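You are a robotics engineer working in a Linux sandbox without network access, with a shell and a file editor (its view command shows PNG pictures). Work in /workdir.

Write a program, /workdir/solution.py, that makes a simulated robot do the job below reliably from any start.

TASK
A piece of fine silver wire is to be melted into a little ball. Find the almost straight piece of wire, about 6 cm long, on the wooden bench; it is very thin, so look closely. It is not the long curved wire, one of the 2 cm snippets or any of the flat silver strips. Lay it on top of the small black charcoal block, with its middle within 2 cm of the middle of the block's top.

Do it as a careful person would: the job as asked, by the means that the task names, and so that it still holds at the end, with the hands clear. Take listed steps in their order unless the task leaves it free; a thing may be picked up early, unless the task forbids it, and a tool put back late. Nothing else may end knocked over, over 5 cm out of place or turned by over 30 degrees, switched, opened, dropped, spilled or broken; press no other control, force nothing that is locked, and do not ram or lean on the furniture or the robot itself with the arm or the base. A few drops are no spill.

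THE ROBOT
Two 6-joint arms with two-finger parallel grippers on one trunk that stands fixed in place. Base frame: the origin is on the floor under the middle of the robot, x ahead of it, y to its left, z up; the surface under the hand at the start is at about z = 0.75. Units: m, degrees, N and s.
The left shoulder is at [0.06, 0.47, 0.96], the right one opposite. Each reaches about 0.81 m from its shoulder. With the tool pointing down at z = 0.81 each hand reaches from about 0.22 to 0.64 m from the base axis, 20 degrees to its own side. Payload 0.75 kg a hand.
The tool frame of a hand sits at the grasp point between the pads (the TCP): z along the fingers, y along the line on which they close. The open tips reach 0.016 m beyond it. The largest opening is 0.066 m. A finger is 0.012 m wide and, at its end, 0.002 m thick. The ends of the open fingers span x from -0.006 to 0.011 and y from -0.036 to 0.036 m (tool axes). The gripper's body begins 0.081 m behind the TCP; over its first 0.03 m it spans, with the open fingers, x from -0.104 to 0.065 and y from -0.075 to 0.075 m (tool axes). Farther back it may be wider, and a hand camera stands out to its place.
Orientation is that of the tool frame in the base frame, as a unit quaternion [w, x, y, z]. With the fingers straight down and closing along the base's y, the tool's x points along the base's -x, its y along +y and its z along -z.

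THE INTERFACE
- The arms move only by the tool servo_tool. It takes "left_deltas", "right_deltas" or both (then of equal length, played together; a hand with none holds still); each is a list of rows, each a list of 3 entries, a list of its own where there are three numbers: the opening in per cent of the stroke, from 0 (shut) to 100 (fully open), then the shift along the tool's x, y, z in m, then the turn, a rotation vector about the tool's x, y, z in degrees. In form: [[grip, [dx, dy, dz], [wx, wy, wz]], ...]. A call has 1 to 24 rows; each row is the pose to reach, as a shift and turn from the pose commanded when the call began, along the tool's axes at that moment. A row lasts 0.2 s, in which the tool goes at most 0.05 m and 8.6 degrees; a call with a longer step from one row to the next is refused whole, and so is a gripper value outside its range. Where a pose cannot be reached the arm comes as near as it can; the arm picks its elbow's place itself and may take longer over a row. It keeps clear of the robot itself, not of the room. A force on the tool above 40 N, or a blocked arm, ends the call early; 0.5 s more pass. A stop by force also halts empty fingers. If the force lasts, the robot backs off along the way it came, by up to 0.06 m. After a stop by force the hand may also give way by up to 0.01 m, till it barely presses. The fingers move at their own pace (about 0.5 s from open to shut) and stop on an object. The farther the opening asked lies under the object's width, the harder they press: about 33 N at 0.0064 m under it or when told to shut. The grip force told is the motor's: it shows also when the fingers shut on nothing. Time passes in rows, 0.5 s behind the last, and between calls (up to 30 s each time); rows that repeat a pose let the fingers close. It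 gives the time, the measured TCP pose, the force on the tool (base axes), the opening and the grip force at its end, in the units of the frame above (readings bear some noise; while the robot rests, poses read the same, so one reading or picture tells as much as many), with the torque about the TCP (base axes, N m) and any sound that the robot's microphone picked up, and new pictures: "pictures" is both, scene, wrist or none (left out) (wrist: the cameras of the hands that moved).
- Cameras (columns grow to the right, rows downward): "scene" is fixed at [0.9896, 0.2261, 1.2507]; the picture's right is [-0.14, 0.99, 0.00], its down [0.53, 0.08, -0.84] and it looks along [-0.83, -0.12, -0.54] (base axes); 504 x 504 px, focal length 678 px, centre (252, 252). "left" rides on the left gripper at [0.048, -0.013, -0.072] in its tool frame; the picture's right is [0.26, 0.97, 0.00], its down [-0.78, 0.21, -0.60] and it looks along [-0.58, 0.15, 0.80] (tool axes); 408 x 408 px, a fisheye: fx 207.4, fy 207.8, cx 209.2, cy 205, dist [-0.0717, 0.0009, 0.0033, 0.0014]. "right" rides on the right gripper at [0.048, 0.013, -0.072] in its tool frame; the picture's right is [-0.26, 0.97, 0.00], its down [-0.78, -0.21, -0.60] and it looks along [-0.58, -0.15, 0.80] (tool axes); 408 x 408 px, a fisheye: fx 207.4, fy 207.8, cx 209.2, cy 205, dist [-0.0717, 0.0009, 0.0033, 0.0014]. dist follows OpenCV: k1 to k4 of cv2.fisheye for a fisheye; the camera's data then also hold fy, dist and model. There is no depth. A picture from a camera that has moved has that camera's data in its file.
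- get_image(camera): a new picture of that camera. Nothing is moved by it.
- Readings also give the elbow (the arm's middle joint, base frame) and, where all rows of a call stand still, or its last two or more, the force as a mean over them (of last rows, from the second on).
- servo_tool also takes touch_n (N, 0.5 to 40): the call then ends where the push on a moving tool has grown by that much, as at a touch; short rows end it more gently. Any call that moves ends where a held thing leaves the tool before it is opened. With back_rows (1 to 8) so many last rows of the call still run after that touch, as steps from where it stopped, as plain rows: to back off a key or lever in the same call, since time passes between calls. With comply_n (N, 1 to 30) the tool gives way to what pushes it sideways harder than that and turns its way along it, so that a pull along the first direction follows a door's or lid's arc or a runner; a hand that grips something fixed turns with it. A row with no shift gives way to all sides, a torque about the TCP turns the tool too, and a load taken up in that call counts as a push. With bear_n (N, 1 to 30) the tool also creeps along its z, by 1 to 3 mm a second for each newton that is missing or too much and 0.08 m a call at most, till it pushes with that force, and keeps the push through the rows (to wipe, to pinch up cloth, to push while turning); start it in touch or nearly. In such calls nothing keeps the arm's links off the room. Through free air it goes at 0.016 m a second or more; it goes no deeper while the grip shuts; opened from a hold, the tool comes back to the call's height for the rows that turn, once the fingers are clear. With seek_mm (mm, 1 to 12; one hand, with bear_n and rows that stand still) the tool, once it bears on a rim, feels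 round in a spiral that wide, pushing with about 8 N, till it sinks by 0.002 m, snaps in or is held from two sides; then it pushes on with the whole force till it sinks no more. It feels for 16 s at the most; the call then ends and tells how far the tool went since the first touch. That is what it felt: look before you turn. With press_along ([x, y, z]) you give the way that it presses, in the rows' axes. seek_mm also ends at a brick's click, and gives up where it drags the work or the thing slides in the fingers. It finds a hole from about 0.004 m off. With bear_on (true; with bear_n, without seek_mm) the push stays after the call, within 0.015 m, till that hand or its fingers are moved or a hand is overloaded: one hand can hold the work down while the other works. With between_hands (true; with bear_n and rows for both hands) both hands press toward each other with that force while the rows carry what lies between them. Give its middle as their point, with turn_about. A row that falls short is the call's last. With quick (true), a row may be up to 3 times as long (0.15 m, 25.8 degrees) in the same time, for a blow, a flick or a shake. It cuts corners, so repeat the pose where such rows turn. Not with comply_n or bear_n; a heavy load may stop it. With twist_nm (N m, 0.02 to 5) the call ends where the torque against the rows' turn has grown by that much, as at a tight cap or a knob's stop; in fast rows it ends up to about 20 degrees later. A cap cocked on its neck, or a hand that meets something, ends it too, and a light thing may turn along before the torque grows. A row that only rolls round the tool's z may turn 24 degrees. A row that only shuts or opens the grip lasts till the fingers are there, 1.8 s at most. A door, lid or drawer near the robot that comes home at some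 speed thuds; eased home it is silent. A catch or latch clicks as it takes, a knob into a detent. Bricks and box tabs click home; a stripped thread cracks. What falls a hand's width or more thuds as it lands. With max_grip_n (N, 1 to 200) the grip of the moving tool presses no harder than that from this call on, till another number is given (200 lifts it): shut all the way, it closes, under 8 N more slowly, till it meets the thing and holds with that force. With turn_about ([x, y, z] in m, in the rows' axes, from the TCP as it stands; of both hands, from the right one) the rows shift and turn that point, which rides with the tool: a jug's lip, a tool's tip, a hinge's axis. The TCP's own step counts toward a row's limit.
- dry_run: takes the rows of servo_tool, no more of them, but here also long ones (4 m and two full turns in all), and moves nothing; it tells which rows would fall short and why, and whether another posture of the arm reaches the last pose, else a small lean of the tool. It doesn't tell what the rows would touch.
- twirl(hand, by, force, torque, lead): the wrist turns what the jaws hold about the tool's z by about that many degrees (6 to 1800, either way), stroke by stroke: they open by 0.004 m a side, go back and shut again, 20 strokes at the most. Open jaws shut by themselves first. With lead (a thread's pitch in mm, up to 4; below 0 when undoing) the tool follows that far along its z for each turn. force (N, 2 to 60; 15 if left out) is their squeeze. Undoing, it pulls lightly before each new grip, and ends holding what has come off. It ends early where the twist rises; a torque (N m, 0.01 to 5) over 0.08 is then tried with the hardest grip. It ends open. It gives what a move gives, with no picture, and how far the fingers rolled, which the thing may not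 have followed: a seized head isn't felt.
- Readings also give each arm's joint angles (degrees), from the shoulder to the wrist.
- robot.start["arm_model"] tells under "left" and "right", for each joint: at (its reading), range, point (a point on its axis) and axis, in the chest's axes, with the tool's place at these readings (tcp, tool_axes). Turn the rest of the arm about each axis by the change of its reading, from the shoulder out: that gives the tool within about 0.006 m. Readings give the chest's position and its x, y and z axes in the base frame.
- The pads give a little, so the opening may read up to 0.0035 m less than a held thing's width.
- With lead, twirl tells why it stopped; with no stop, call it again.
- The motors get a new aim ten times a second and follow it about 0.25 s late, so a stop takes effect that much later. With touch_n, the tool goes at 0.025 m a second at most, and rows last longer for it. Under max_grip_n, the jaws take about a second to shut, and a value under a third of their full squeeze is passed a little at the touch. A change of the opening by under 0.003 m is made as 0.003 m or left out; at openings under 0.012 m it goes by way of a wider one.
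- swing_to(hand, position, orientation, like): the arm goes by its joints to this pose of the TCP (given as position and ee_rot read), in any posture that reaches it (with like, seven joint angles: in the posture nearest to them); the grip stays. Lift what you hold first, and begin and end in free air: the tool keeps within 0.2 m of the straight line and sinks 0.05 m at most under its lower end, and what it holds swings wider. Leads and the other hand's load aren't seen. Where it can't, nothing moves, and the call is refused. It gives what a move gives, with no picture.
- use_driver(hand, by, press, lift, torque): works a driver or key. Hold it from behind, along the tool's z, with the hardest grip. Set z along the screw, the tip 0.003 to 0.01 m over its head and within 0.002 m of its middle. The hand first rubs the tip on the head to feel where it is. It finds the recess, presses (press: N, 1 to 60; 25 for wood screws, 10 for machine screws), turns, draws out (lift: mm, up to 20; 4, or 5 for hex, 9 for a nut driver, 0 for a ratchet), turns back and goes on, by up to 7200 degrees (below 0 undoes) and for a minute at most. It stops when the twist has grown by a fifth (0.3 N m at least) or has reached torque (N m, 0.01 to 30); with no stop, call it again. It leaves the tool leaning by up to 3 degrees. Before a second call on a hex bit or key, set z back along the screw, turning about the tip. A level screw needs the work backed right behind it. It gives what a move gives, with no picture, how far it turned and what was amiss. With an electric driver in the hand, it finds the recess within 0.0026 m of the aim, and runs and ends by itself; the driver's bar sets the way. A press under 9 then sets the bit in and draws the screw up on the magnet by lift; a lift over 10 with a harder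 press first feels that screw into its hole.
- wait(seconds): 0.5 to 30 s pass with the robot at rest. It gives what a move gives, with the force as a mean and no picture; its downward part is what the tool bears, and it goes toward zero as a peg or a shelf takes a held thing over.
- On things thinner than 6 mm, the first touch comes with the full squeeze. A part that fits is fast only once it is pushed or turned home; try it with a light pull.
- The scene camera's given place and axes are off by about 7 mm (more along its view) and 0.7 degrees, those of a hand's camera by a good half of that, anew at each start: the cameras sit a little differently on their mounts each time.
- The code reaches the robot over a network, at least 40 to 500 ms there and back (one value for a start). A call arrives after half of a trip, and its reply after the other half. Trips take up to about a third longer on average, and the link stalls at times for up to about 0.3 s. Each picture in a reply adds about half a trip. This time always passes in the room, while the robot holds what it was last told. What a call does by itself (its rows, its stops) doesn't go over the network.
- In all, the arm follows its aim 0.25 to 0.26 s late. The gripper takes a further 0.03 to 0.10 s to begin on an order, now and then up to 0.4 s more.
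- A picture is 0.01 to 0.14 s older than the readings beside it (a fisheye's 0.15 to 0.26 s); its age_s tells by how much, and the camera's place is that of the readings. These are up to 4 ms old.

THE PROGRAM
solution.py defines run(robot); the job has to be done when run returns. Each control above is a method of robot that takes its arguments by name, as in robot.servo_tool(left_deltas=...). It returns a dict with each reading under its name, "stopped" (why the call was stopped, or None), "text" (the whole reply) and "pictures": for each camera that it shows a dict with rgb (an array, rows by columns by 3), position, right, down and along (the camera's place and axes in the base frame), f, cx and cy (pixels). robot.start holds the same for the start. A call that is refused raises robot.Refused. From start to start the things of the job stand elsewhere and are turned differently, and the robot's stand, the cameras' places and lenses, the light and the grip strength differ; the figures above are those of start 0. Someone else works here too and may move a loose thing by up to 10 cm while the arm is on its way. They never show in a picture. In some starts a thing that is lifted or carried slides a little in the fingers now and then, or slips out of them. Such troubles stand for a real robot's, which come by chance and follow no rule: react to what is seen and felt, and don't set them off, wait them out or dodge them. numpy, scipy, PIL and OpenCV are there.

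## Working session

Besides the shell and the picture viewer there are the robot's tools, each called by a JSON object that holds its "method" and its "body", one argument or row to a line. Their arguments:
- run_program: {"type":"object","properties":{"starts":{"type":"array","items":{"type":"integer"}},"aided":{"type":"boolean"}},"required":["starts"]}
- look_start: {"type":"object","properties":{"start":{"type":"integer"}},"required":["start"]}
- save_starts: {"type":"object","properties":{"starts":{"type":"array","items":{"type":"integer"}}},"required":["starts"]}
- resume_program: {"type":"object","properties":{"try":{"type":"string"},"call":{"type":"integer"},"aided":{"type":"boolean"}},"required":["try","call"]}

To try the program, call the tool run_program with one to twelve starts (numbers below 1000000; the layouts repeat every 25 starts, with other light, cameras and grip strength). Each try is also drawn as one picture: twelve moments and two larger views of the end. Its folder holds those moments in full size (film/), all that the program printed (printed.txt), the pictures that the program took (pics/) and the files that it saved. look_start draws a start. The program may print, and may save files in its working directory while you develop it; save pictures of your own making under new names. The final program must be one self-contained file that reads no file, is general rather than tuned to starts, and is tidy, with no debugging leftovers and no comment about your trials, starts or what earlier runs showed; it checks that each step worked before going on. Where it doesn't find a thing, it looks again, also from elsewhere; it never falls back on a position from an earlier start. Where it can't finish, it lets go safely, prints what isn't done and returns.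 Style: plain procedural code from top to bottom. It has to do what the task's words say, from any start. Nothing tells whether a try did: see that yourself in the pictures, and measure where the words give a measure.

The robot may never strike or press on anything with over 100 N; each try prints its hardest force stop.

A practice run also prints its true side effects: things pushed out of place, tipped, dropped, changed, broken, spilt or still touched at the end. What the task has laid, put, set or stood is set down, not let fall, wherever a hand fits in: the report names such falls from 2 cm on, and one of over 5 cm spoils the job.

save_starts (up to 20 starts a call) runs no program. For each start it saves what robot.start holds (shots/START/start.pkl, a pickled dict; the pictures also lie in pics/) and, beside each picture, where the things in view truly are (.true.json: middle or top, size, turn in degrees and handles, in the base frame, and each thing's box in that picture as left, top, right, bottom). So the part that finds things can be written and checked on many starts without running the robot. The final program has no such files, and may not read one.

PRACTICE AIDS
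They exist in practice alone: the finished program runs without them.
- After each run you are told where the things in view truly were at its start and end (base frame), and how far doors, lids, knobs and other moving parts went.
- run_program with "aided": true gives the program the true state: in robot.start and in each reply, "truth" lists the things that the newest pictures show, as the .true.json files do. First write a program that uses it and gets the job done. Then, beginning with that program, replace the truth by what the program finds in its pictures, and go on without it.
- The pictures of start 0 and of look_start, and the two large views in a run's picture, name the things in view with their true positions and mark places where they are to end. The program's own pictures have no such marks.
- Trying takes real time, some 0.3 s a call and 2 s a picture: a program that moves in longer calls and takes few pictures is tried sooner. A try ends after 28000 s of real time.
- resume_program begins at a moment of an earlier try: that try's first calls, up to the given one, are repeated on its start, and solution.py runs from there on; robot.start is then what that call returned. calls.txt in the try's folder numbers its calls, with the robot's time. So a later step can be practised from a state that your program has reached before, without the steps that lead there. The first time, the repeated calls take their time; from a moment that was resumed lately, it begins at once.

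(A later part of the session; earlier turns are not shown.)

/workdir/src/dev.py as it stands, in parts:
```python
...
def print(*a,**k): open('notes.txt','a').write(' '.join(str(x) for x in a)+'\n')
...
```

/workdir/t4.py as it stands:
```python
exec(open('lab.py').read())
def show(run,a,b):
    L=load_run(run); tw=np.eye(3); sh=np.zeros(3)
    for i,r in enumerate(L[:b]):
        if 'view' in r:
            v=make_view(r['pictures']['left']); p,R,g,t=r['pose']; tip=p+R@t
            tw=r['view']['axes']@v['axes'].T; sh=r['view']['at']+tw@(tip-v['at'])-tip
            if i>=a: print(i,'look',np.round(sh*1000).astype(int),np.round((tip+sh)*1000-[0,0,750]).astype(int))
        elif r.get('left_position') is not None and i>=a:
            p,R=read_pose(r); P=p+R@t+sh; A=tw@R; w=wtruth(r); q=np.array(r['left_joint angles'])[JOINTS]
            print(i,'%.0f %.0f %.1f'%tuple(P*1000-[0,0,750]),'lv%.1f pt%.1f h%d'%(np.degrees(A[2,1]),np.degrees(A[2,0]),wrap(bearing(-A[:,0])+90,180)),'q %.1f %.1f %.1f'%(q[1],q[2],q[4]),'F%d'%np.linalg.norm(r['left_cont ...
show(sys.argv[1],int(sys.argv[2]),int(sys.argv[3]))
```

```bash
cd /workdir; cat > st.py <<'E'
# st.py run : one line per stroke: plan and what the wire then did
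import re,sys
ls=open(f'runs/{sys.argv[1]}/notes.txt').read().split('\n'); last=None; pend=None; sc=''
for l in ls:
    m=re.match(r'\s+look\d* \[(-?\d+), (-?\d+)\] (-?\d+) (-?\d) score (\S+)',l)
    if m: last=m.groups(); continue
    if not l: continue
    if pend: print(pend,'=>',last and '%s,%s %s s%s %s'%last); pend=None
    m=re.match(r'stroke grip (\d+) tool (\S+) lean (\d+) r (\S+) w (\S+) q (\d+) land (\w+) (\[.*?\]) to (\[.*?\]) (\S+)',l)
    if m: g=m.groups(); pend=('%s,%s %s: '%last[:3]+'g%s t%s l%s w%s %s%s to %s %s'%(g[0],g[1],g[2],g[4][2:],'' if g[6]=='True' else 'FAIL',g[7],g[8],g[9])).replace(', ',',')
    else: print(re.sub(r'\.0\b','',l.replace(', ',','))[:110])
E
python3 st.py 052_start58
```

```text
tips [ 8.4  5.  10.8] 15.6
tips [-0.5  4.9 12.9] 0.5
survey 8 block [613,93,750] 10 0.56 torch [590,-71,750] edge 253
guesses 0.85[520,154] 0.46[512,292] 0.45[287,109] 0.41[363,286]
520,153 -65: g52 t24 l0 w564 [0,0,3] to [520,153] -105 => 520,153 -66 s1 0.71
520,153 -66: g52 t25 l0 w565 [0,0,3] to [520,153] -105 => 516,155 -69 s1 0.70
516,155 -69: g52 t22 l0 w561 [1,1,2] to [520,153] -98 => 514,153 -55 s-1 0.64
514,153 -55: g52 t-144 l0 w548 [0,1,4] to [520,153] -83 => 523,150 -63 s1 0.61
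523,150 -63: g52 t27 l1 w568 [1,1,3] to [520,150] -98 => 521,153 -61 s1 0.70
521,153 -61: g52 t29 l0 w565 [0,-1,2] to [520,153] -98 => 519,154 -61 s1 0.71
519,154 -61: g52 t29 l0 w564 [0,1,2] to [520,153] -98 => 513,152 -57 s-1 0.74
513,152 -57: g52 t34 l0 w556 [0,-1,2] to [520,153] -90 => 513,153 -61 s-1 0.74
513,153 -61: g52 t29 l1 w561 [3,2,3] to [520,153] -90 => 509,150 -70 s-1 0.69
509,150 -70: g52 t20 l1 w557 [-2,-1,3] to [517,147] -98 => 506,152 -90 s1 0.56
506,152 -90: g52 t1 l0 w554 [0,1,2] to [512,136] -120 => 499,144 -64 s1 0.65
499,144 -64: g52 t26 l0 w551 [-1,-1,3] to [502,124] -92 => 499,135 -75 s1 0.59
499,135 -75: g52 t16 l0 w560 [1,1,2] to [500,111] -110 => 500,127 -82 s1 0.74
500,127 -82: g52 t9 l3 w558 [0,0,3] to [495,101] -118 => 494,113 -69 s1 0.61
494,113 -69: g52 t22 l0 w565 [0,0,3] to [499,112] -100 => 500,121 -54 s1 0.82
500,121 -54: g52 t37 l1 w564 [1,0,3] to [502,119] -89 => 497,119 -49 s-1 0.62
497,119 -49: g52 t41 l0 w562 [-1,2,3] to [502,120] -82 => 494,119 -51 s-1 0.74
494,119 -51: g52 t39 l1 w564 [-1,0,3] to [502,120] -83 => 492,122 -63 s-1 0.63
492,122 -63: g52 t27 l0 w559 [0,1,2] to [499,118] -93 => 488,120 -76 s-1 0.58
488,120 -76: g52 t14 l0 w559 [1,2,2] to [499,113] -102 => 494,117 -93 s1 0.68
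494,117 -93: g52 t-3 l3 w558 [0,0,3] to [492,94] -124 => 497,113 -89 s1 0.61
497,113 -89: g52 t1 l3 w563 [0,1,3] to [492,94] -124 => 493,112 -72 s-1 0.63
493,112 -72: g52 t18 l0 w565 [1,0,3] to [498,108] -106 => 483,115 -81 s-1 0.44
483,115 -81: g52 t9 l0 w558 [1,0,2] to [498,108] -106 => 483,115 -82 s-1 0.45
483,115 -82: g52 t8 l0 w558 [1,0,3] to [498,108] -106 => 492,114 -85 s-1 0.60
492,114 -85: g52 t5 l3 w559 [1,1,3] to [495,101] -118 => 488,109 -90 s-1 0.59
488,109 -90: g52 t0 l3 w558 [1,0,3] to [495,100] -118 => 489,107 -92 s-1 0.52
489,107 -92: g52 t-1 l3 w560 [1,0,3] to [494,97] -122 => 485,108 -95 s-1 0.52
485,108 -95: g52 t-4 l3 w556 [2,0,3] to [489,92] -126 => 486,110 -108 s-1 0.56
486,110 -108: g52 t-18 l3 w553 [0,0,3] to [484,82] -127 => 485,109 -107 s-1 0.58
485,109 -107: g52 t-17 l4 w553 [0,2,3] to [487,87] -127 => 487,105 -116 s-1 0.69
487,105 -116: g52 t-26 l3 w557 [1,1,3] to [478,72] -128 => 476,80 -118 s-1 0.54
476,80 -118: g52 t-28 l3 w565 [0,0,3] to [464,49] -142 => 476,80 -118 s-1 0.54
Not done: the wire could not be slid to the edge
```

```bash
cd /workdir; python3 t4.py 052_start58 42 72; echo; python3 t4.py 052_start58 556 575
```

```text
42 531 158 33.6 lv-0.5 pt-0.4 h-64 q 54.3 53.5 72.7 F8 ('518 154', -90, 0)
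43 look [-1 -9  0] [527 157  33]
44 518 176 34.0 lv-0.3 pt0.1 h-64 q 50.0 61.6 69.4 F27 ('518 154', -90, 0)
45 look [-1 -9  0] [517 176  34]
46 525 158 30.4 lv0.4 pt0.5 h-65 q 55.2 52.1 74.4 F27 ('518 154', -90, 0)
47 look [-1 -9  0] [525 158  30]
48 526 152 8.5 lv-0.6 pt-0.8 h-65 q 56.7 53.5 70.1 F9 ('518 154', -90, 0)
49 523 150 7.9 lv-0.9 pt-0.4 h-65 q 56.3 54.4 69.5 F30 ('518 154', -90, 0)
50 520 151 8.0 lv-0.5 pt-0.0 h-65 q 56.2 54.5 70.1 F28 ('518 154', -90, 0)
51 522 153 8.3 lv-0.3 pt-0.1 h-65 q 56.2 54.5 70.2 F20 ('518 154', -90, 0)
52 521 154 2.6 lv0.2 pt0.1 h-65 q 57.1 54.0 70.5 F23 ('518 154', -90, 1)
53 521 154 2.6 lv0.1 pt0.3 h-65 q 57.1 53.9 70.5 F20 ('519 154', -90, 1)
54 524 155 2.7 lv-0.1 pt-0.6 h-75 q 56.8 54.6 69.3 F25 ('519 154', -91, 5)
55 519 155 2.7 lv0.2 pt-0.6 h-81 q 55.9 56.5 68.6 F27 ('518 155', -90, 2)
56 523 154 2.3 lv0.5 pt-1.6 h82 q 55.8 56.7 67.7 F14 ('518 154', -93, 6)
57 522 153 2.1 lv0.1 pt-1.3 h75 q 55.5 57.2 67.5 F25 ('518 154', -91, 0)
58 522 153 2.0 lv0.1 pt-1.2 h75 q 55.7 57.0 67.6 F29 ('518 154', -91, 0)
59 524 152 9.0 lv0.0 pt-2.3 h75 q 54.6 57.7 66.9 F25 ('518 154', -91, 0)
60 523 153 29.7 lv0.3 pt-1.9 h75 q 52.7 57.2 69.7 F11 ('518 154', -91, 0)
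61 529 151 31.9 lv0.1 pt0.1 h85 q 56.0 50.3 75.1 F11 ('518 154', -91, 0)
62 look [-4 -6  0] [526 154  32]
63 532 173 33.4 lv-0.2 pt-0.3 h85 q 53.6 54.6 72.4 F29 ('518 154', -91, 0)
64 look [-4 -6  0] [532 173  34]
65 527 159 31.6 lv0.4 pt-0.0 h-67 q 56.0 50.3 75.1 F28 ('518 154', -91, 0)
66 look [-1 -9  0] [530 156  31]
67 524 152 7.7 lv-1.0 pt-0.5 h-65 q 56.4 54.3 69.5 F7 ('518 154', -91, 0)
68 521 152 7.3 lv-0.5 pt-0.2 h-65 q 56.4 54.3 70.1 F14 ('518 154', -91, 0)
69 520 153 2.6 lv0.3 pt0.1 h-65 q 57.2 53.8 70.6 F27 ('518 154', -91, 0)
70 520 153 2.6 lv0.3 pt0.1 h-65 q 57.2 53.8 70.6 F11 ('518 154', -91, 1)
71 522 152 2.3 lv-0.4 pt-0.6 h-76 q 56.6 55.1 68.9 F19 ('518 154', -92, 0)

556 483 80 2.8 lv0.2 pt-3.0 h52 q 58.2 51.9 68.1 F14 ('475 90', -96, 180)
557 479 71 2.6 lv0.0 pt-3.1 h52 q 59.4 49.5 69.3 F28 ('471 81', -96, 178)
558 479 70 2.6 lv-0.0 pt-3.0 h52 q 59.4 49.4 69.3 F8 ('471 80', -96, 178)
559 480 69 14.6 lv-0.1 pt-3.9 h52 q 58.1 49.7 69.6 F32 ('470 81', -96, 180)
560 479 70 33.2 lv0.1 pt-3.3 h52 q 56.5 49.2 72.2 F8 ('470 81', -96, 180)
561 487 65 33.8 lv-0.1 pt-4.6 h54 q 57.7 46.7 72.2 F28 ('470 81', -96, 180)
562 look [-4 -4  1] [487  65  34]
563 498 85 33.5 lv0.1 pt-4.9 h54 q 55.9 50.5 69.8 F32 ('470 81', -96, 180)
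564 look [-4 -3  0] [498  85  33]
565 480 77 9.1 lv-0.2 pt-3.7 h62 q 57.3 52.5 67.7 F8 ('470 81', -96, 180)
566 477 78 7.0 lv-0.2 pt-3.7 h62 q 56.8 53.8 67.0 F30 ('470 81', -96, 180)
567 476 80 2.6 lv-0.0 pt-3.1 h62 q 57.3 53.7 67.1 F21 ('470 81', -96, 179)
568 476 79 2.7 lv-0.0 pt-3.1 h62 q 57.4 53.6 67.1 F20 ('470 81', -96, 180)
569 472 74 2.7 lv0.1 pt-2.9 h60 q 57.8 52.6 67.9 F20 ('467 76', -97, 180)
570 469 65 2.5 lv0.2 pt-3.0 h51 q 58.7 51.0 68.6 F13 ('463 71', -98, 178)
571 466 55 2.3 lv0.6 pt-3.9 h38 q 58.8 50.8 67.8 F16 ('458 65', -101, 178)
572 463 50 2.2 lv0.4 pt-3.1 h37 q 59.9 48.5 69.7 F24 ('456 61', -102, 179)
573 462 51 2.2 lv0.2 pt-2.6 h37 q 60.0 48.2 70.4 F25 ('454 62', -102, 179)
574 463 49 12.9 lv0.3 pt-3.6 h37 q 58.7 48.9 70.1 F25 ('454 62', -102, 180)
```

```bash
cd /workdir; ls; wc -l src/*; cat build.sh; cat src/head.py src/cam.py
```

```text
agg.py
build.sh
cases.py
ed.py
evalres.npy
evalset.py
exp1.py
exp10.py
exp11.py
exp12.py
exp13.py
exp14.py
exp15.py
exp16.py
exp17.py
exp18.py
exp19.py
exp2.py
exp20.py
exp21.py
exp22.py
exp23.py
exp24.py
exp25.py
exp26.py
exp27.py
exp28.py
exp3.py
exp4.py
exp5.py
exp6.py
exp7.py
exp8.py
exp9.py
exp_common.py
exp_h.py
exp_j.py
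exp_k.py
lab.py
mkset.py
nt.sh
o.png
pics
replay.py
runs
set1.pkl
shots
show.sh
showset.py
solution.py
src
src_bak050
st.py
start0
t.png
t1.py
t10.py
t11.py
t12.py
t13.py
t14.py
t2.py
t3.py
t4.py
t5.py
t6.py
t7.py
t8.py
t9.py
t_arm.py
t_life.py
t_probe.py
t_scan.py
t_scan2.py
t_scan3.py
t_scan4.py
t_scan5.py
t_tips.py
tmp
tools.py
vis.py
  214 src/arm.py
  160 src/cam.py
   61 src/dev.py
   33 src/exp_grip.py
   20 src/exp_res.py
   20 src/exp_span.py
   25 src/exp_tilt.py
  231 src/find.py
   59 src/head.py
  440 src/job.py
  130 src/plan.py
   29 src/tail.py
 1422 total
cd /workdir
if [ "$1" = final ]; then cat src/head.py src/cam.py src/find.py src/arm.py src/plan.py src/job.py | grep -v '# dev$' > solution.py
else cat src/head.py src/cam.py src/find.py src/arm.py src/plan.py src/job.py src/tail.py > solution.py; fi
python3 -c "import solution"
"""Lays the short silver wire on the charcoal block.

The wire is too thin to be pinched off the bench. The left hand therefore slides it under its fingertips, round
the other things, until one end stands out over the bench's near edge, takes it by that end and lays it on the block.
"""
import re

import cv2
import numpy as np
from scipy import ndimage, sparse
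from scipy.optimize import least_squares
from scipy.sparse.csgraph import dijkstra
from scipy.spatial.transform import Rotation

BENCH_Z = 0.75
WIRE_LENGTH, WIRE_BOW = 0.058, 0.0024
BLOCK = np.array([0.07, 0.034, 0.02])
UP = np.array([0.0, 0.0, 1.0])


class Stuck(Exception):
    """The job cannot go on."""


# ---------------------------------------------------------------- geometry

def turn(vector):
    return Rotation.from_rotvec(vector).as_matrix()


def rotation(matrix):
    return Rotation.from_matrix(matrix).as_rotvec()


def unit(heading):
    return np.array([np.cos(np.radians(heading)), np.sin(np.radians(heading)), 0.0])


def bearing(vector):
    return np.degrees(np.arctan2(vector[1], vector[0]))


def wrap(angle, period=360):
    return (angle + period / 2) % period - period / 2


def level(point, z=BENCH_Z):
    return np.array([point[0], point[1], z])


def blur(image, sigma):
    return cv2.GaussianBlur(image, (0, 0), sigma)


def disc(radius):
    return cv2.getStructuringElement(cv2.MORPH_ELLIPSE, (2 * radius + 1, 2 * radius + 1))


MAP = np.dstack(np.meshgrid(np.arange(200, 750) / 1000, np.arange(-250, 420) / 1000, [BENCH_Z], indexing='ij'))


# ---------------------------------------------------------------- cameras

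def make_view(picture):
    """A picture with its camera, its log colours (brightness, red-blue, green) and the pixels that show wood."""
    axes = Rotation.from_matrix(np.array([picture['right'], picture['down'], picture['along']], float).T).as_matrix()
    view = dict(rgb=np.asarray(picture['rgb']), at=np.array(picture['position'], float), axes=axes,
                f=np.array([picture['f'], picture.get('fy', picture['f'])]),
                c=np.array([picture['cx'], picture['cy']]) - 0.5,
                dist=np.array(picture['dist']) if picture.get('model') == 'fisheye' else None)
    view['told'] = view['at']
    logs = np.log(blur(view['rgb'].astype(np.float32), 0.8) + 4)
    view['colour'] = np.dstack([logs.mean(2), logs[..., 0] - logs[..., 2], logs[..., 1] - logs[..., ::2].mean(2)])
    places = MAP[70:380:4, 170:490:4]
    off_centre = np.linalg.norm(project(view, places) - view['c'], axis=2)
    middle = sample(view, view['colour'], places)[off_centre < max(view['c'][1] - 5, np.percentile(off_centre, 1))]
    view['colour'] -= np.median(middle[middle[:, 0] > np.percentile(middle[:, 0], 90) - 0.7], 0)
    view['light'] = np.log(view['rgb'].astype(np.float32).mean(2) + 6)
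    view['plain'] = (np.abs(view['colour']) < [0.9, 0.3, 0.1]).all(2).astype(np.float32)
    view['clear'] = np.pad(np.ones(np.array(logs.shape[:2]) - 4, np.float32), 2)
    view['wood'] = (np.abs(view['colour']) < [0.5, 0.3, 0.08]).all(2).astype(np.float32)
    return view


def project(view, points):
    local = (points - view['at']) @ view['axes']
    radius = np.hypot(local[..., 0], local[..., 1]) + 1e-9
    angle = np.arctan2(radius, local[..., 2])
    if view['dist'] is None:
        spread = np.tan(np.minimum(angle, 1.4))
    else:
        spread = angle * np.polyval(np.r_[view['dist'][::-1], 1], np.minimum(angle, 1.6) ** 2)
    return local[..., :2] * (spread / radius)[..., None] * view['f'] + view['c']


def sample(view, image, points, mode=cv2.INTER_LINEAR):
    pixels = project(view, points).astype(np.float32)
    return cv2.remap(image, pixels[..., 0], pixels[..., 1], mode)


def pixel_size(view, points):
    """How much of the bench one pixel covers there."""
    offset = points - view['at']
    return (offset ** 2).sum(-1) / np.abs(offset[..., 2]) / view['f'][0]


def wood_grain(view):
    """The wood's grain as seen from above, and where the view shows it."""
    seen = sample(view, cv2.erode(view['wood'], disc(2)), MAP) > 0.99
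    seen = (seen & (pixel_size(view, MAP) < 0.0035)).astype(np.float32)
    light = sample(view, view['colour'][..., 0], MAP)

    def smooth(image, sigma):
        return blur(image * seen, sigma) / (blur(seen, sigma) + 1e-4)

    grain = smooth(light, 1) - smooth(light, 5)
    return np.clip(grain / np.sqrt(smooth(grain ** 2, 8) + 1e-5), -2, 2) * seen, seen


def match_grain(view, reference, reach):
    """Patches of the view's grain: where they seem to be, where the reference has them, and how sharply."""
    grain, seen = wood_grain(view)
    half = 24 if reach > 8 else 16
    wide, matches = half + reach, []
    for i in range(wide, grain.shape[0] - wide, 16):
        for j in range(wide, grain.shape[1] - wide, 16):
            box = np.s_[i - half:i + half + 1, j - half:j + half + 1]
            if seen[box].mean() < 0.6 or reference[1][box].mean() < 0.5:
                continue
            fit = cv2.matchTemplate(reference[0][i - wide:i + wide + 1, j - wide:j + wide + 1], grain[box], cv2.TM_CCORR)
            fit /= np.sqrt((grain[box] ** 2).sum() * grain[box].size * 0.8)
            a, b = np.unravel_index(fit.argmax(), fit.shape)
            if fit[a, b] < 0.3 or min(a, b) == 0 or max(a, b) == 2 * reach:
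                continue
            before, after = np.array([fit[a - 1, b], fit[a, b - 1]]), np.array([fit[a + 1, b], fit[a, b + 1]])
            peak = 2 * fit[a, b] - before - after + 1e-6
            shift = np.array([a, b]) - reach + (after - before) / 2 / peak
            matches.append(np.r_[MAP[i, j], MAP[i, j, :2] + shift / 1000, np.sqrt(peak) * fit[a, b]])
    return np.array(matches)


def register(view, reference, reaches):
    """Corrects the camera's pose till its picture of the grain fits the reference; None if it does not fit."""
    view, at, axes, change = dict(view), view['at'], view['axes'], np.zeros(6)
    for reach in reaches:
        matches = match_grain(view, reference, reach)
        if len(matches) < 8:
            return None
        local = (matches[:, :3] - view['at']) @ view['axes']
        weight = matches[:, 5:] / np.median(matches[:, 5:])

        def misses(x):
            rays, eye = local @ (turn(x[3:]) @ axes).T, at + x[:3]
            return eye[:2] + rays[:, :2] * ((BENCH_Z - eye[2]) / rays[:, 2:]) - matches[:, 3:5]

        for scale in (reach * 0.0004, reach * 0.0002, max(reach * 0.0001, 0.0005)):
            change = least_squares(lambda x: np.r_[(misses(x) * weight).ravel() / scale, x[:3] / 0.015, x[3:] / 0.08],
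                                   change, loss='cauchy', x_scale=[0.01] * 3 + [0.05] * 3).x
        view['at'], view['axes'] = at + change[:3], turn(change[3:]) @ axes
    agree = np.linalg.norm(misses(change), axis=1) < 0.0015
    view['agree'] = (int(agree.sum()), len(agree))  # dev
    return view if agree.sum() >= 8 and agree.mean() > 0.5 else None


def true_up(scene, views):
    """Corrects the scene camera's tilt, which distorts the map, by fitting it together with the hand's views."""
    grain = wood_grain(scene)
    matches = [match_grain(view, grain, 4) for view in views]

    def moved(view, change):
        return dict(view, at=view['at'] + change[:3], axes=turn(change[3:]) @ view['axes'])

    def seems(points, view, change):
        rays, eye = (points - view['at']) @ turn(change[3:]).T, view['at'] + change[:3]
        return eye[:2] + rays[:, :2] * ((BENCH_Z - eye[2]) / rays[:, 2:])

    def misses(x):
        first, *changes = x.reshape(-1, 6)
        parts = [first[:3] / 0.006, first[3:] / 0.01]
        for view, match, change in zip(views, matches, changes):
            miss = seems(match[:, :3], view, change) - seems(np.c_[match[:, 3:5], match[:, 2]], scene, first)
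            scale = 0.0005 * (1 + change[2] / (view['at'][2] - BENCH_Z))
            parts += [(miss * match[:, 5:]).ravel() / np.median(match[:, 5]) / scale, (view['at'] + change[:3] - view['told']) / 0.02]
        return np.concatenate(parts)

    fit = least_squares(misses, np.zeros(6 * len(views) + 6), loss='soft_l1', x_scale=0.01).x.reshape(-1, 6)
    return [moved(view, change) for view, change in zip([scene] + views, fit)]


def find_fingertips(view):
    """The middle between the open fingers' ends, from their corners in a view that is given in tool axes."""
    light = view['rgb'].astype(np.float32).mean(2)
    places, corners = np.array([[0, -0.033, 0], [0, 0.033, 0]]), []
    for place, edges in zip(places, ((171, 93), (116, 30.5))):
        guess = project(view, place + [0.009, 0, 0.015])
        spots = np.dstack(np.meshgrid(*[np.arange(-22, 22.1, 0.5) + middle for middle in guess]))

        def shade(offset):
            return cv2.remap(light, (spots + offset[:2]).astype(np.float32), None, cv2.INTER_LINEAR)

        score = 1
        for edge, outward in zip(edges, (90, -90)):
            along, across = unit(edge), unit(edge + outward)
            score *= np.maximum(sum(shade(along * t + across) - shade(along * t - across) for t in range(2, 14)), 0)
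        corners.append(spots[np.unravel_index(score.argmax(), score.shape)])
    fit = least_squares(lambda x: (project(view, places + x) - corners).ravel(), [0.009, 0, 0.015], x_scale=0.001)
    return fit.x - [0.005, 0, 0], np.abs(fit.fun).max()


def clear_of_fingers(view, tip, axes, gap):
    """The pixels of a hand camera's picture that show neither its fingers nor its black rim."""
    clear = np.zeros(view['rgb'].shape[:2], np.float32)
    cv2.circle(clear, tuple(view['c'].round().astype(int).tolist()), 209, 1, -1)
    for side, edges in ((-1, (163 + gap * 190, 135, 91 + gap * 200)), (1, (98 - gap * 150, 60, 28 - gap * 60))):
        corner = project(view, tip + axes @ [0.005, side * gap / 2, 0]) + [-2 * side, -5]
        wedge = [corner] + [corner + 900 * unit(edge)[:2] for edge in edges]
        cv2.fillPoly(clear, [np.round(wedge).astype(np.int32)], 0)
    clear[:2] = clear[-2:] = clear[:, :2] = clear[:, -2:] = 0
    return clear
```

```bash
cd /workdir; cat src/find.py
```

```text
# ---------------------------------------------------------------- what is on the bench

def shown(view, points):
    return sample(view, view['clear'], points) > 0.99


def median(image, size):
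    """A median filter for values between 0 and 1."""
    return blur(cv2.medianBlur(np.clip(image * 255, 0, 255).astype(np.uint8), size).astype(np.float32), 1.5) / 255


def solid(mask, radius):
    mask = cv2.morphologyEx(mask.astype(np.uint8), cv2.MORPH_CLOSE, disc(3))
    return cv2.morphologyEx(mask, cv2.MORPH_OPEN, disc(radius))


def find_bulky(views):
    """The cells of the map where most views show no wood: thick things, and what lies beyond the bench."""
    weights = [shown(view, MAP) / pixel_size(view, MAP) for view in views]
    wood = sum(weight * sample(view, view['wood'], MAP) for view, weight in zip(views, weights))
    return solid(wood <= 0.3 * sum(weights), 2) > 0


def find_shiny(views):
    """How clearly each cell shows metal: it stands out from the wood and, unlike the grain, differs between views."""
    details, weights = [], []
    for view in views:
        light = sample(view, view['light'], MAP, cv2.INTER_CUBIC) / 5.6
        covered = cv2.dilate(solid(sample(view, view['wood'], MAP) < 0.5, 8), disc(4))
        size = pixel_size(view, MAP)
        details.append(np.clip((light - median(light, 15)) * 5.6, -0.4, 0.4))
        weights.append((shown(view, MAP) & (size < 0.0028) & (covered == 0)) / (size * 1000) ** 2)
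    weights = np.array(weights) / np.maximum(sum(weights), 1e-6)
    power = (weights * np.square(details)).sum(0)
    change = np.sqrt(np.maximum(power - (weights * details).sum(0) ** 2, 0))
    return sum(share * sign / np.maximum(median(sign * 4, 41) / 4, floor)
               for share, sign, floor in ((0.6, change, 0.01), (0.4, np.sqrt(power), 0.025))).astype(np.float32)


def find_small(shiny):
    """The cells under small and thin things: 1 where they show clearly, less where it may be grain."""
    smooth = blur(np.minimum(shiny, 6), 0.8)
    groups, count = ndimage.label(smooth > 2.5, np.ones((3, 3)))
    mass = ndimage.sum_labels(np.clip(shiny - 2.5, 0, 3), groups, np.arange(count + 1))
    small = np.where(groups > 0, np.interp(mass[groups], [10, 45], [0, 1]), 0)
    return np.maximum(small, ndimage.binary_dilation(small > 0.7, np.ones((3, 3)), 12, smooth > 1.75))


def patch(middle, heading, along, across):
    """Points about the middle: columns run along the heading, rows to its left."""
    return middle + np.asarray(along)[None, :, None] * unit(heading) + np.asarray(across)[:, None, None] * unit(heading + 90)


def read_map(image, points):
    cells = ((points - MAP[0, 0]) * 1000).astype(np.float32)
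    return cv2.remap(np.asarray(image, np.float32), cells[..., 1], cells[..., 0], cv2.INTER_LINEAR, borderMode=cv2.BORDER_REPLICATE)


def footprint(views, looks, heights, unseen):
    """How much each cell has a look at all these heights, as under an upright thing."""
    total, weights = 1e-3 * unseen, 1e-3
    for view in views:
        layers, image = [MAP + height * UP for height in heights], looks(view['colour']).astype(np.float32)
        weight = np.min([shown(view, layer) for layer in layers], 0) / (pixel_size(view, MAP) * 1000) ** 2
        total, weights = total + weight * np.min([sample(view, image, layer) for layer in layers], 0), weights + weight
    return (total / weights).astype(np.float32)


def dark_grey(colour):
    return np.clip(-colour[..., 0] / 0.8, 0, 0.5) + np.clip(-colour[..., 1] / 0.2, -0.3, 0.5)


def teal(colour):
    return (colour[..., 1] < -0.7) & (colour[..., 2] > 0.15)


def find_block(views):
    """The dark grey oblong of the block's size, with bench on at least three sides: its middle, heading and score."""
    grey = footprint(views, dark_grey, (0.002, 0.01, 0.018), 0.4)
    top = footprint(views, lambda colour: colour[..., 0], (BLOCK[2],), 0)
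    mottled = np.clip(np.abs(blur(top, 1) - median((top + 3) / 4, 15) * 4 + 3) / 0.1, 0, 1) * (grey > 0.4)
    offsets = np.dstack(np.mgrid[-50:51, -50:51]) / 1000
    best = dict(score=-1)
    for heading in range(-90, 90, 5):
        along, across = offsets @ unit(heading)[:2], offsets @ unit(heading + 90)[:2]

        def mean(left, right, low, high, image=grey):
            inside = (along > left) & (along < right) & (across > low) & (across < high)
            return cv2.filter2D(image, -1, inside / inside.sum())

        a, b = BLOCK[:2] / 2
        sides = np.sort([mean(a, a + 0.009, -b, b), mean(-a - 0.009, -a, -b, b),
                         mean(-a, a, b, b + 0.009), mean(-a, a, -b - 0.009, -b)], 0)
        score = mean(-a, a, -b, b) - 0.6 * sides.mean(0) - 0.4 * sides[2]
        score *= 0.5 + mean(0.006 - a, a - 0.006, 0.006 - b, b - 0.006, mottled)
        cell = np.unravel_index(score.argmax(), score.shape)
        if score[cell] > best['score']:
            best = dict(at=MAP[cell], heading=heading, score=float(score[cell]))
    return best


def top_of(block, margin=0):
    """A millimetre patch on the block's top."""
    along, across = (np.arange(-half - margin, half + margin + 1) / 1000 for half in (31, 13))
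    return patch(block['at'] + BLOCK[2] * UP, block['heading'], along, across)


def mottling(view, points):
    return blur(sample(view, view['colour'][..., 0], points), 1.2)


def recognise_block(view, block):
    """The block with its place corrected, if its mottled top shows within 8 mm of where it stood; else None."""
    points = top_of(block, 8)
    light, seen, best = mottling(view, points), shown(view, points), (0, None)
    for i, j in np.ndindex(17, 17):
        box = np.s_[i:i + 27, j:j + 63]
        if seen[box].mean() > 0.3:
            best = max(best, (np.corrcoef(light[box][seen[box]], block['top'][seen[box]])[0, 1], (i + 13, j + 31)))
    note('  block seen %.2f' % best[0], best[1] and mm(level(points[best[1]]) - block['at']))  # dev
    return dict(block, at=level(points[best[1]])) if best[0] > 0.65 else None


def find_torch(views):
    """Where the blowtorch stands, by its teal tank; None if it is not seen."""
    tank = blur(footprint(views, teal, (0.024, 0.092), 0), 8)
    return MAP[np.unravel_index(tank.argmax(), tank.shape)] if tank.max() > 0.05 else None


def find_edge(views):
    """The bench's near edge as a point on it and the heading that leads in over the bench."""
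    points = []
    for view in views:
        light, wood = sample(view, view['light'], MAP[:200]), sample(view, view['wood'], MAP[:200]) > 0.5
        seen = shown(view, MAP[:200]) & (pixel_size(view, MAP[:200]) < 0.002)
        for j in range(150, 500, 4):
            i = np.argmax(np.convolve(wood[:, j], np.ones(25), 'valid') > 23)
            if i >= 8 and seen[i - 8:i + 8, j].all():
                points.append(MAP[i - 4 + np.gradient(light[:, j])[i - 4:i + 4].argmax(), j])
    if len(points) < 20:
        raise Stuck("the bench's edge was not found")
    x, y, _ = np.array(points).T
    fit = least_squares(lambda line: line[0] + line[1] * y - x, [np.median(x), 0], loss='cauchy', f_scale=0.001).x
    return dict(at=level([fit[0], 0]), heading=-np.degrees(np.arctan(fit[1])))


def arc(wire, along):
    """Points of the wire, so far along it from its middle."""
    along = np.asarray(along, float)[..., None]
    bow = wire['side'] * WIRE_BOW * (2 * along / WIRE_LENGTH) ** 2
    return wire['at'] + along * unit(wire['heading']) + bow * unit(wire['heading'] + 90)


def thin_lines(view, points, bare):
    """How much each point of a half-millimetre patch looks like a thin line along its rows, and where it is seen.

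    Only wood counts as a ground for the line, except in the bare cells of the map.
    """
    light = sample(view, view['light'], points, cv2.INTER_CUBIC)
    ground = np.maximum(sample(view, view['plain'], points), read_map(bare, points))
    seen = cv2.erode(ground * sample(view, view['clear'], points), np.ones((1, 3))) > 0.9
    middle = points[len(points) // 2, points.shape[1] // 2]
    near = int(np.clip(round(3400 * np.linalg.norm(view['at'] - middle) / view['f'][0]), 3, 5))
    sides = [np.roll(cv2.blur(light, (7, 1)), shift, 0) for shift in (near, -near, near + 3, -near - 3)]
    darkest = np.minimum(np.minimum(*sides[:2]), np.minimum(*sides[2:]) + 0.04)
    lightest = np.maximum(np.maximum(*sides[:2]), np.maximum(*sides[2:]) - 0.04)
    line = cv2.dilate(np.maximum(np.maximum(darkest - light, light - lightest), 0), np.ones((2, 5)))
    noise = sum(np.roll(cv2.blur(line, (3, 7)), shift, 0) for shift in (7, -7)) / 2
    line = np.minimum(line / np.maximum(4 * noise, 0.2), 1)
    return line, np.roll(seen, near + 3, 0) & np.roll(seen, -near - 3, 0)


def runs_on(lines, wire, step):
    """How strongly a line goes on past the ends of this arc, straight or round a bend, as on the long wire."""
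    along, across = np.arange(0.003, 0.016, step), np.arange(-10, 11) * step
    ends = [max(lines(patch(arc(wire, end * WIRE_LENGTH / 2), wire['heading'] + 90 - 90 * end + bend, along, across))[8:13].mean(1).max()
                for bend in range(-50, 51, 10)) for end in (1, -1)]
    return 0.6 * max(min(ends) - 0.3, 0) + 0.2 * max(max(ends) - 0.3, 0)


def find_wires(lines, middle, reach, headings, step):
    """Arcs of the short wire's length and bow that have a line on them but none beside or beyond them, best first."""
    found, span = [], np.arange(-reach - 0.042, reach + 0.042, step)
    for heading in headings:
        points = patch(middle, heading, span, span)
        line = cv2.blur(lines(points), (round(0.005 / step), 1))
        near = np.linalg.norm(points - middle, axis=2) < reach
        for side in (1, -1):
            def part(along):
                across = side * WIRE_BOW * (2 * along / WIRE_LENGTH) ** 2
                return np.roll(line, (-round(across / step), -round(along / step)), (0, 1))

            quarters = [sum(part((k + i - 5.5) * WIRE_LENGTH / 12) for i in range(3)) / 3 for k in (0, 3, 6, 9)]
            on = 0.6 * np.mean(quarters, 0) + 0.4 * np.min(quarters, 0)
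            beside = np.mean([np.roll(on, round(shift / step), 0) for shift in (-0.0045, -0.003, 0.003, 0.0045)], 0)
            beyond = cv2.dilate(np.maximum(*[part(end * 0.0335) + part(end * 0.0385) for end in (1, -1)]) / 2, np.ones((3, 1)))
            score = np.where(near, on - beside - 0.5 * np.maximum(beyond - beside, 0), -1)
            for _ in range(3):
                i, j = np.unravel_index(score.argmax(), score.shape)
                found.append(dict(at=points[i, j].copy(), heading=heading, side=side, score=float(score[i, j])))
                score[np.ix_(np.abs(span - span[i]) < 0.004, np.abs(span - span[j]) < 0.03)] = -1
    wires = []
    for wire in sorted(found, key=lambda wire: -wire['score']):
        taken = [arc(other, np.linspace(-0.04, 0.04, 41)) for other in wires]
        if len(wires) < 12 and all(np.linalg.norm(points - wire['at'], axis=1).min() > 0.003 for points in taken):
            wires.append(dict(wire, score=wire['score'] - runs_on(lines, wire, step)))
    return sorted(wires, key=lambda wire: -wire['score'])


def along_arc(lines, wire, along):
    """The strength of the line at these places along the arc, less that of a doubtful one."""
    points = arc(wire, along) + np.arange(-20, 21)[:, None, None] * 0.0005 * unit(wire['heading'] + 90)
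    return lines(points, 0.45)[19:22].max(0) - 0.45


def fit_ends(lines, wire):
    """Shifts the wire along its arc to where the line begins and ends."""
    along = np.arange(-84, 85) * 0.0005
    gain = np.convolve(along_arc(lines, wire, along), np.abs(along) <= WIRE_LENGTH / 2, 'same')
    shift = np.average(along, weights=np.exp(3 * (gain - gain.max())))
    bend = np.degrees(8 * wire['side'] * WIRE_BOW * shift / WIRE_LENGTH ** 2)
    return dict(wire, at=arc(wire, shift), heading=wire['heading'] + bend)


def shiny_lines(shiny, points):
    """The same for a millimetre patch of the map."""
    metal = np.minimum(read_map(shiny, points), 8)
    sides = np.maximum(*[np.roll(cv2.blur(metal, (5, 1)), shift, 0) for shift in (2, -2)])
    return cv2.dilate(np.clip((metal - sides - 0.4) / (0.6 + 0.35 * sides), 0, 1), np.ones((1, 3)))
```

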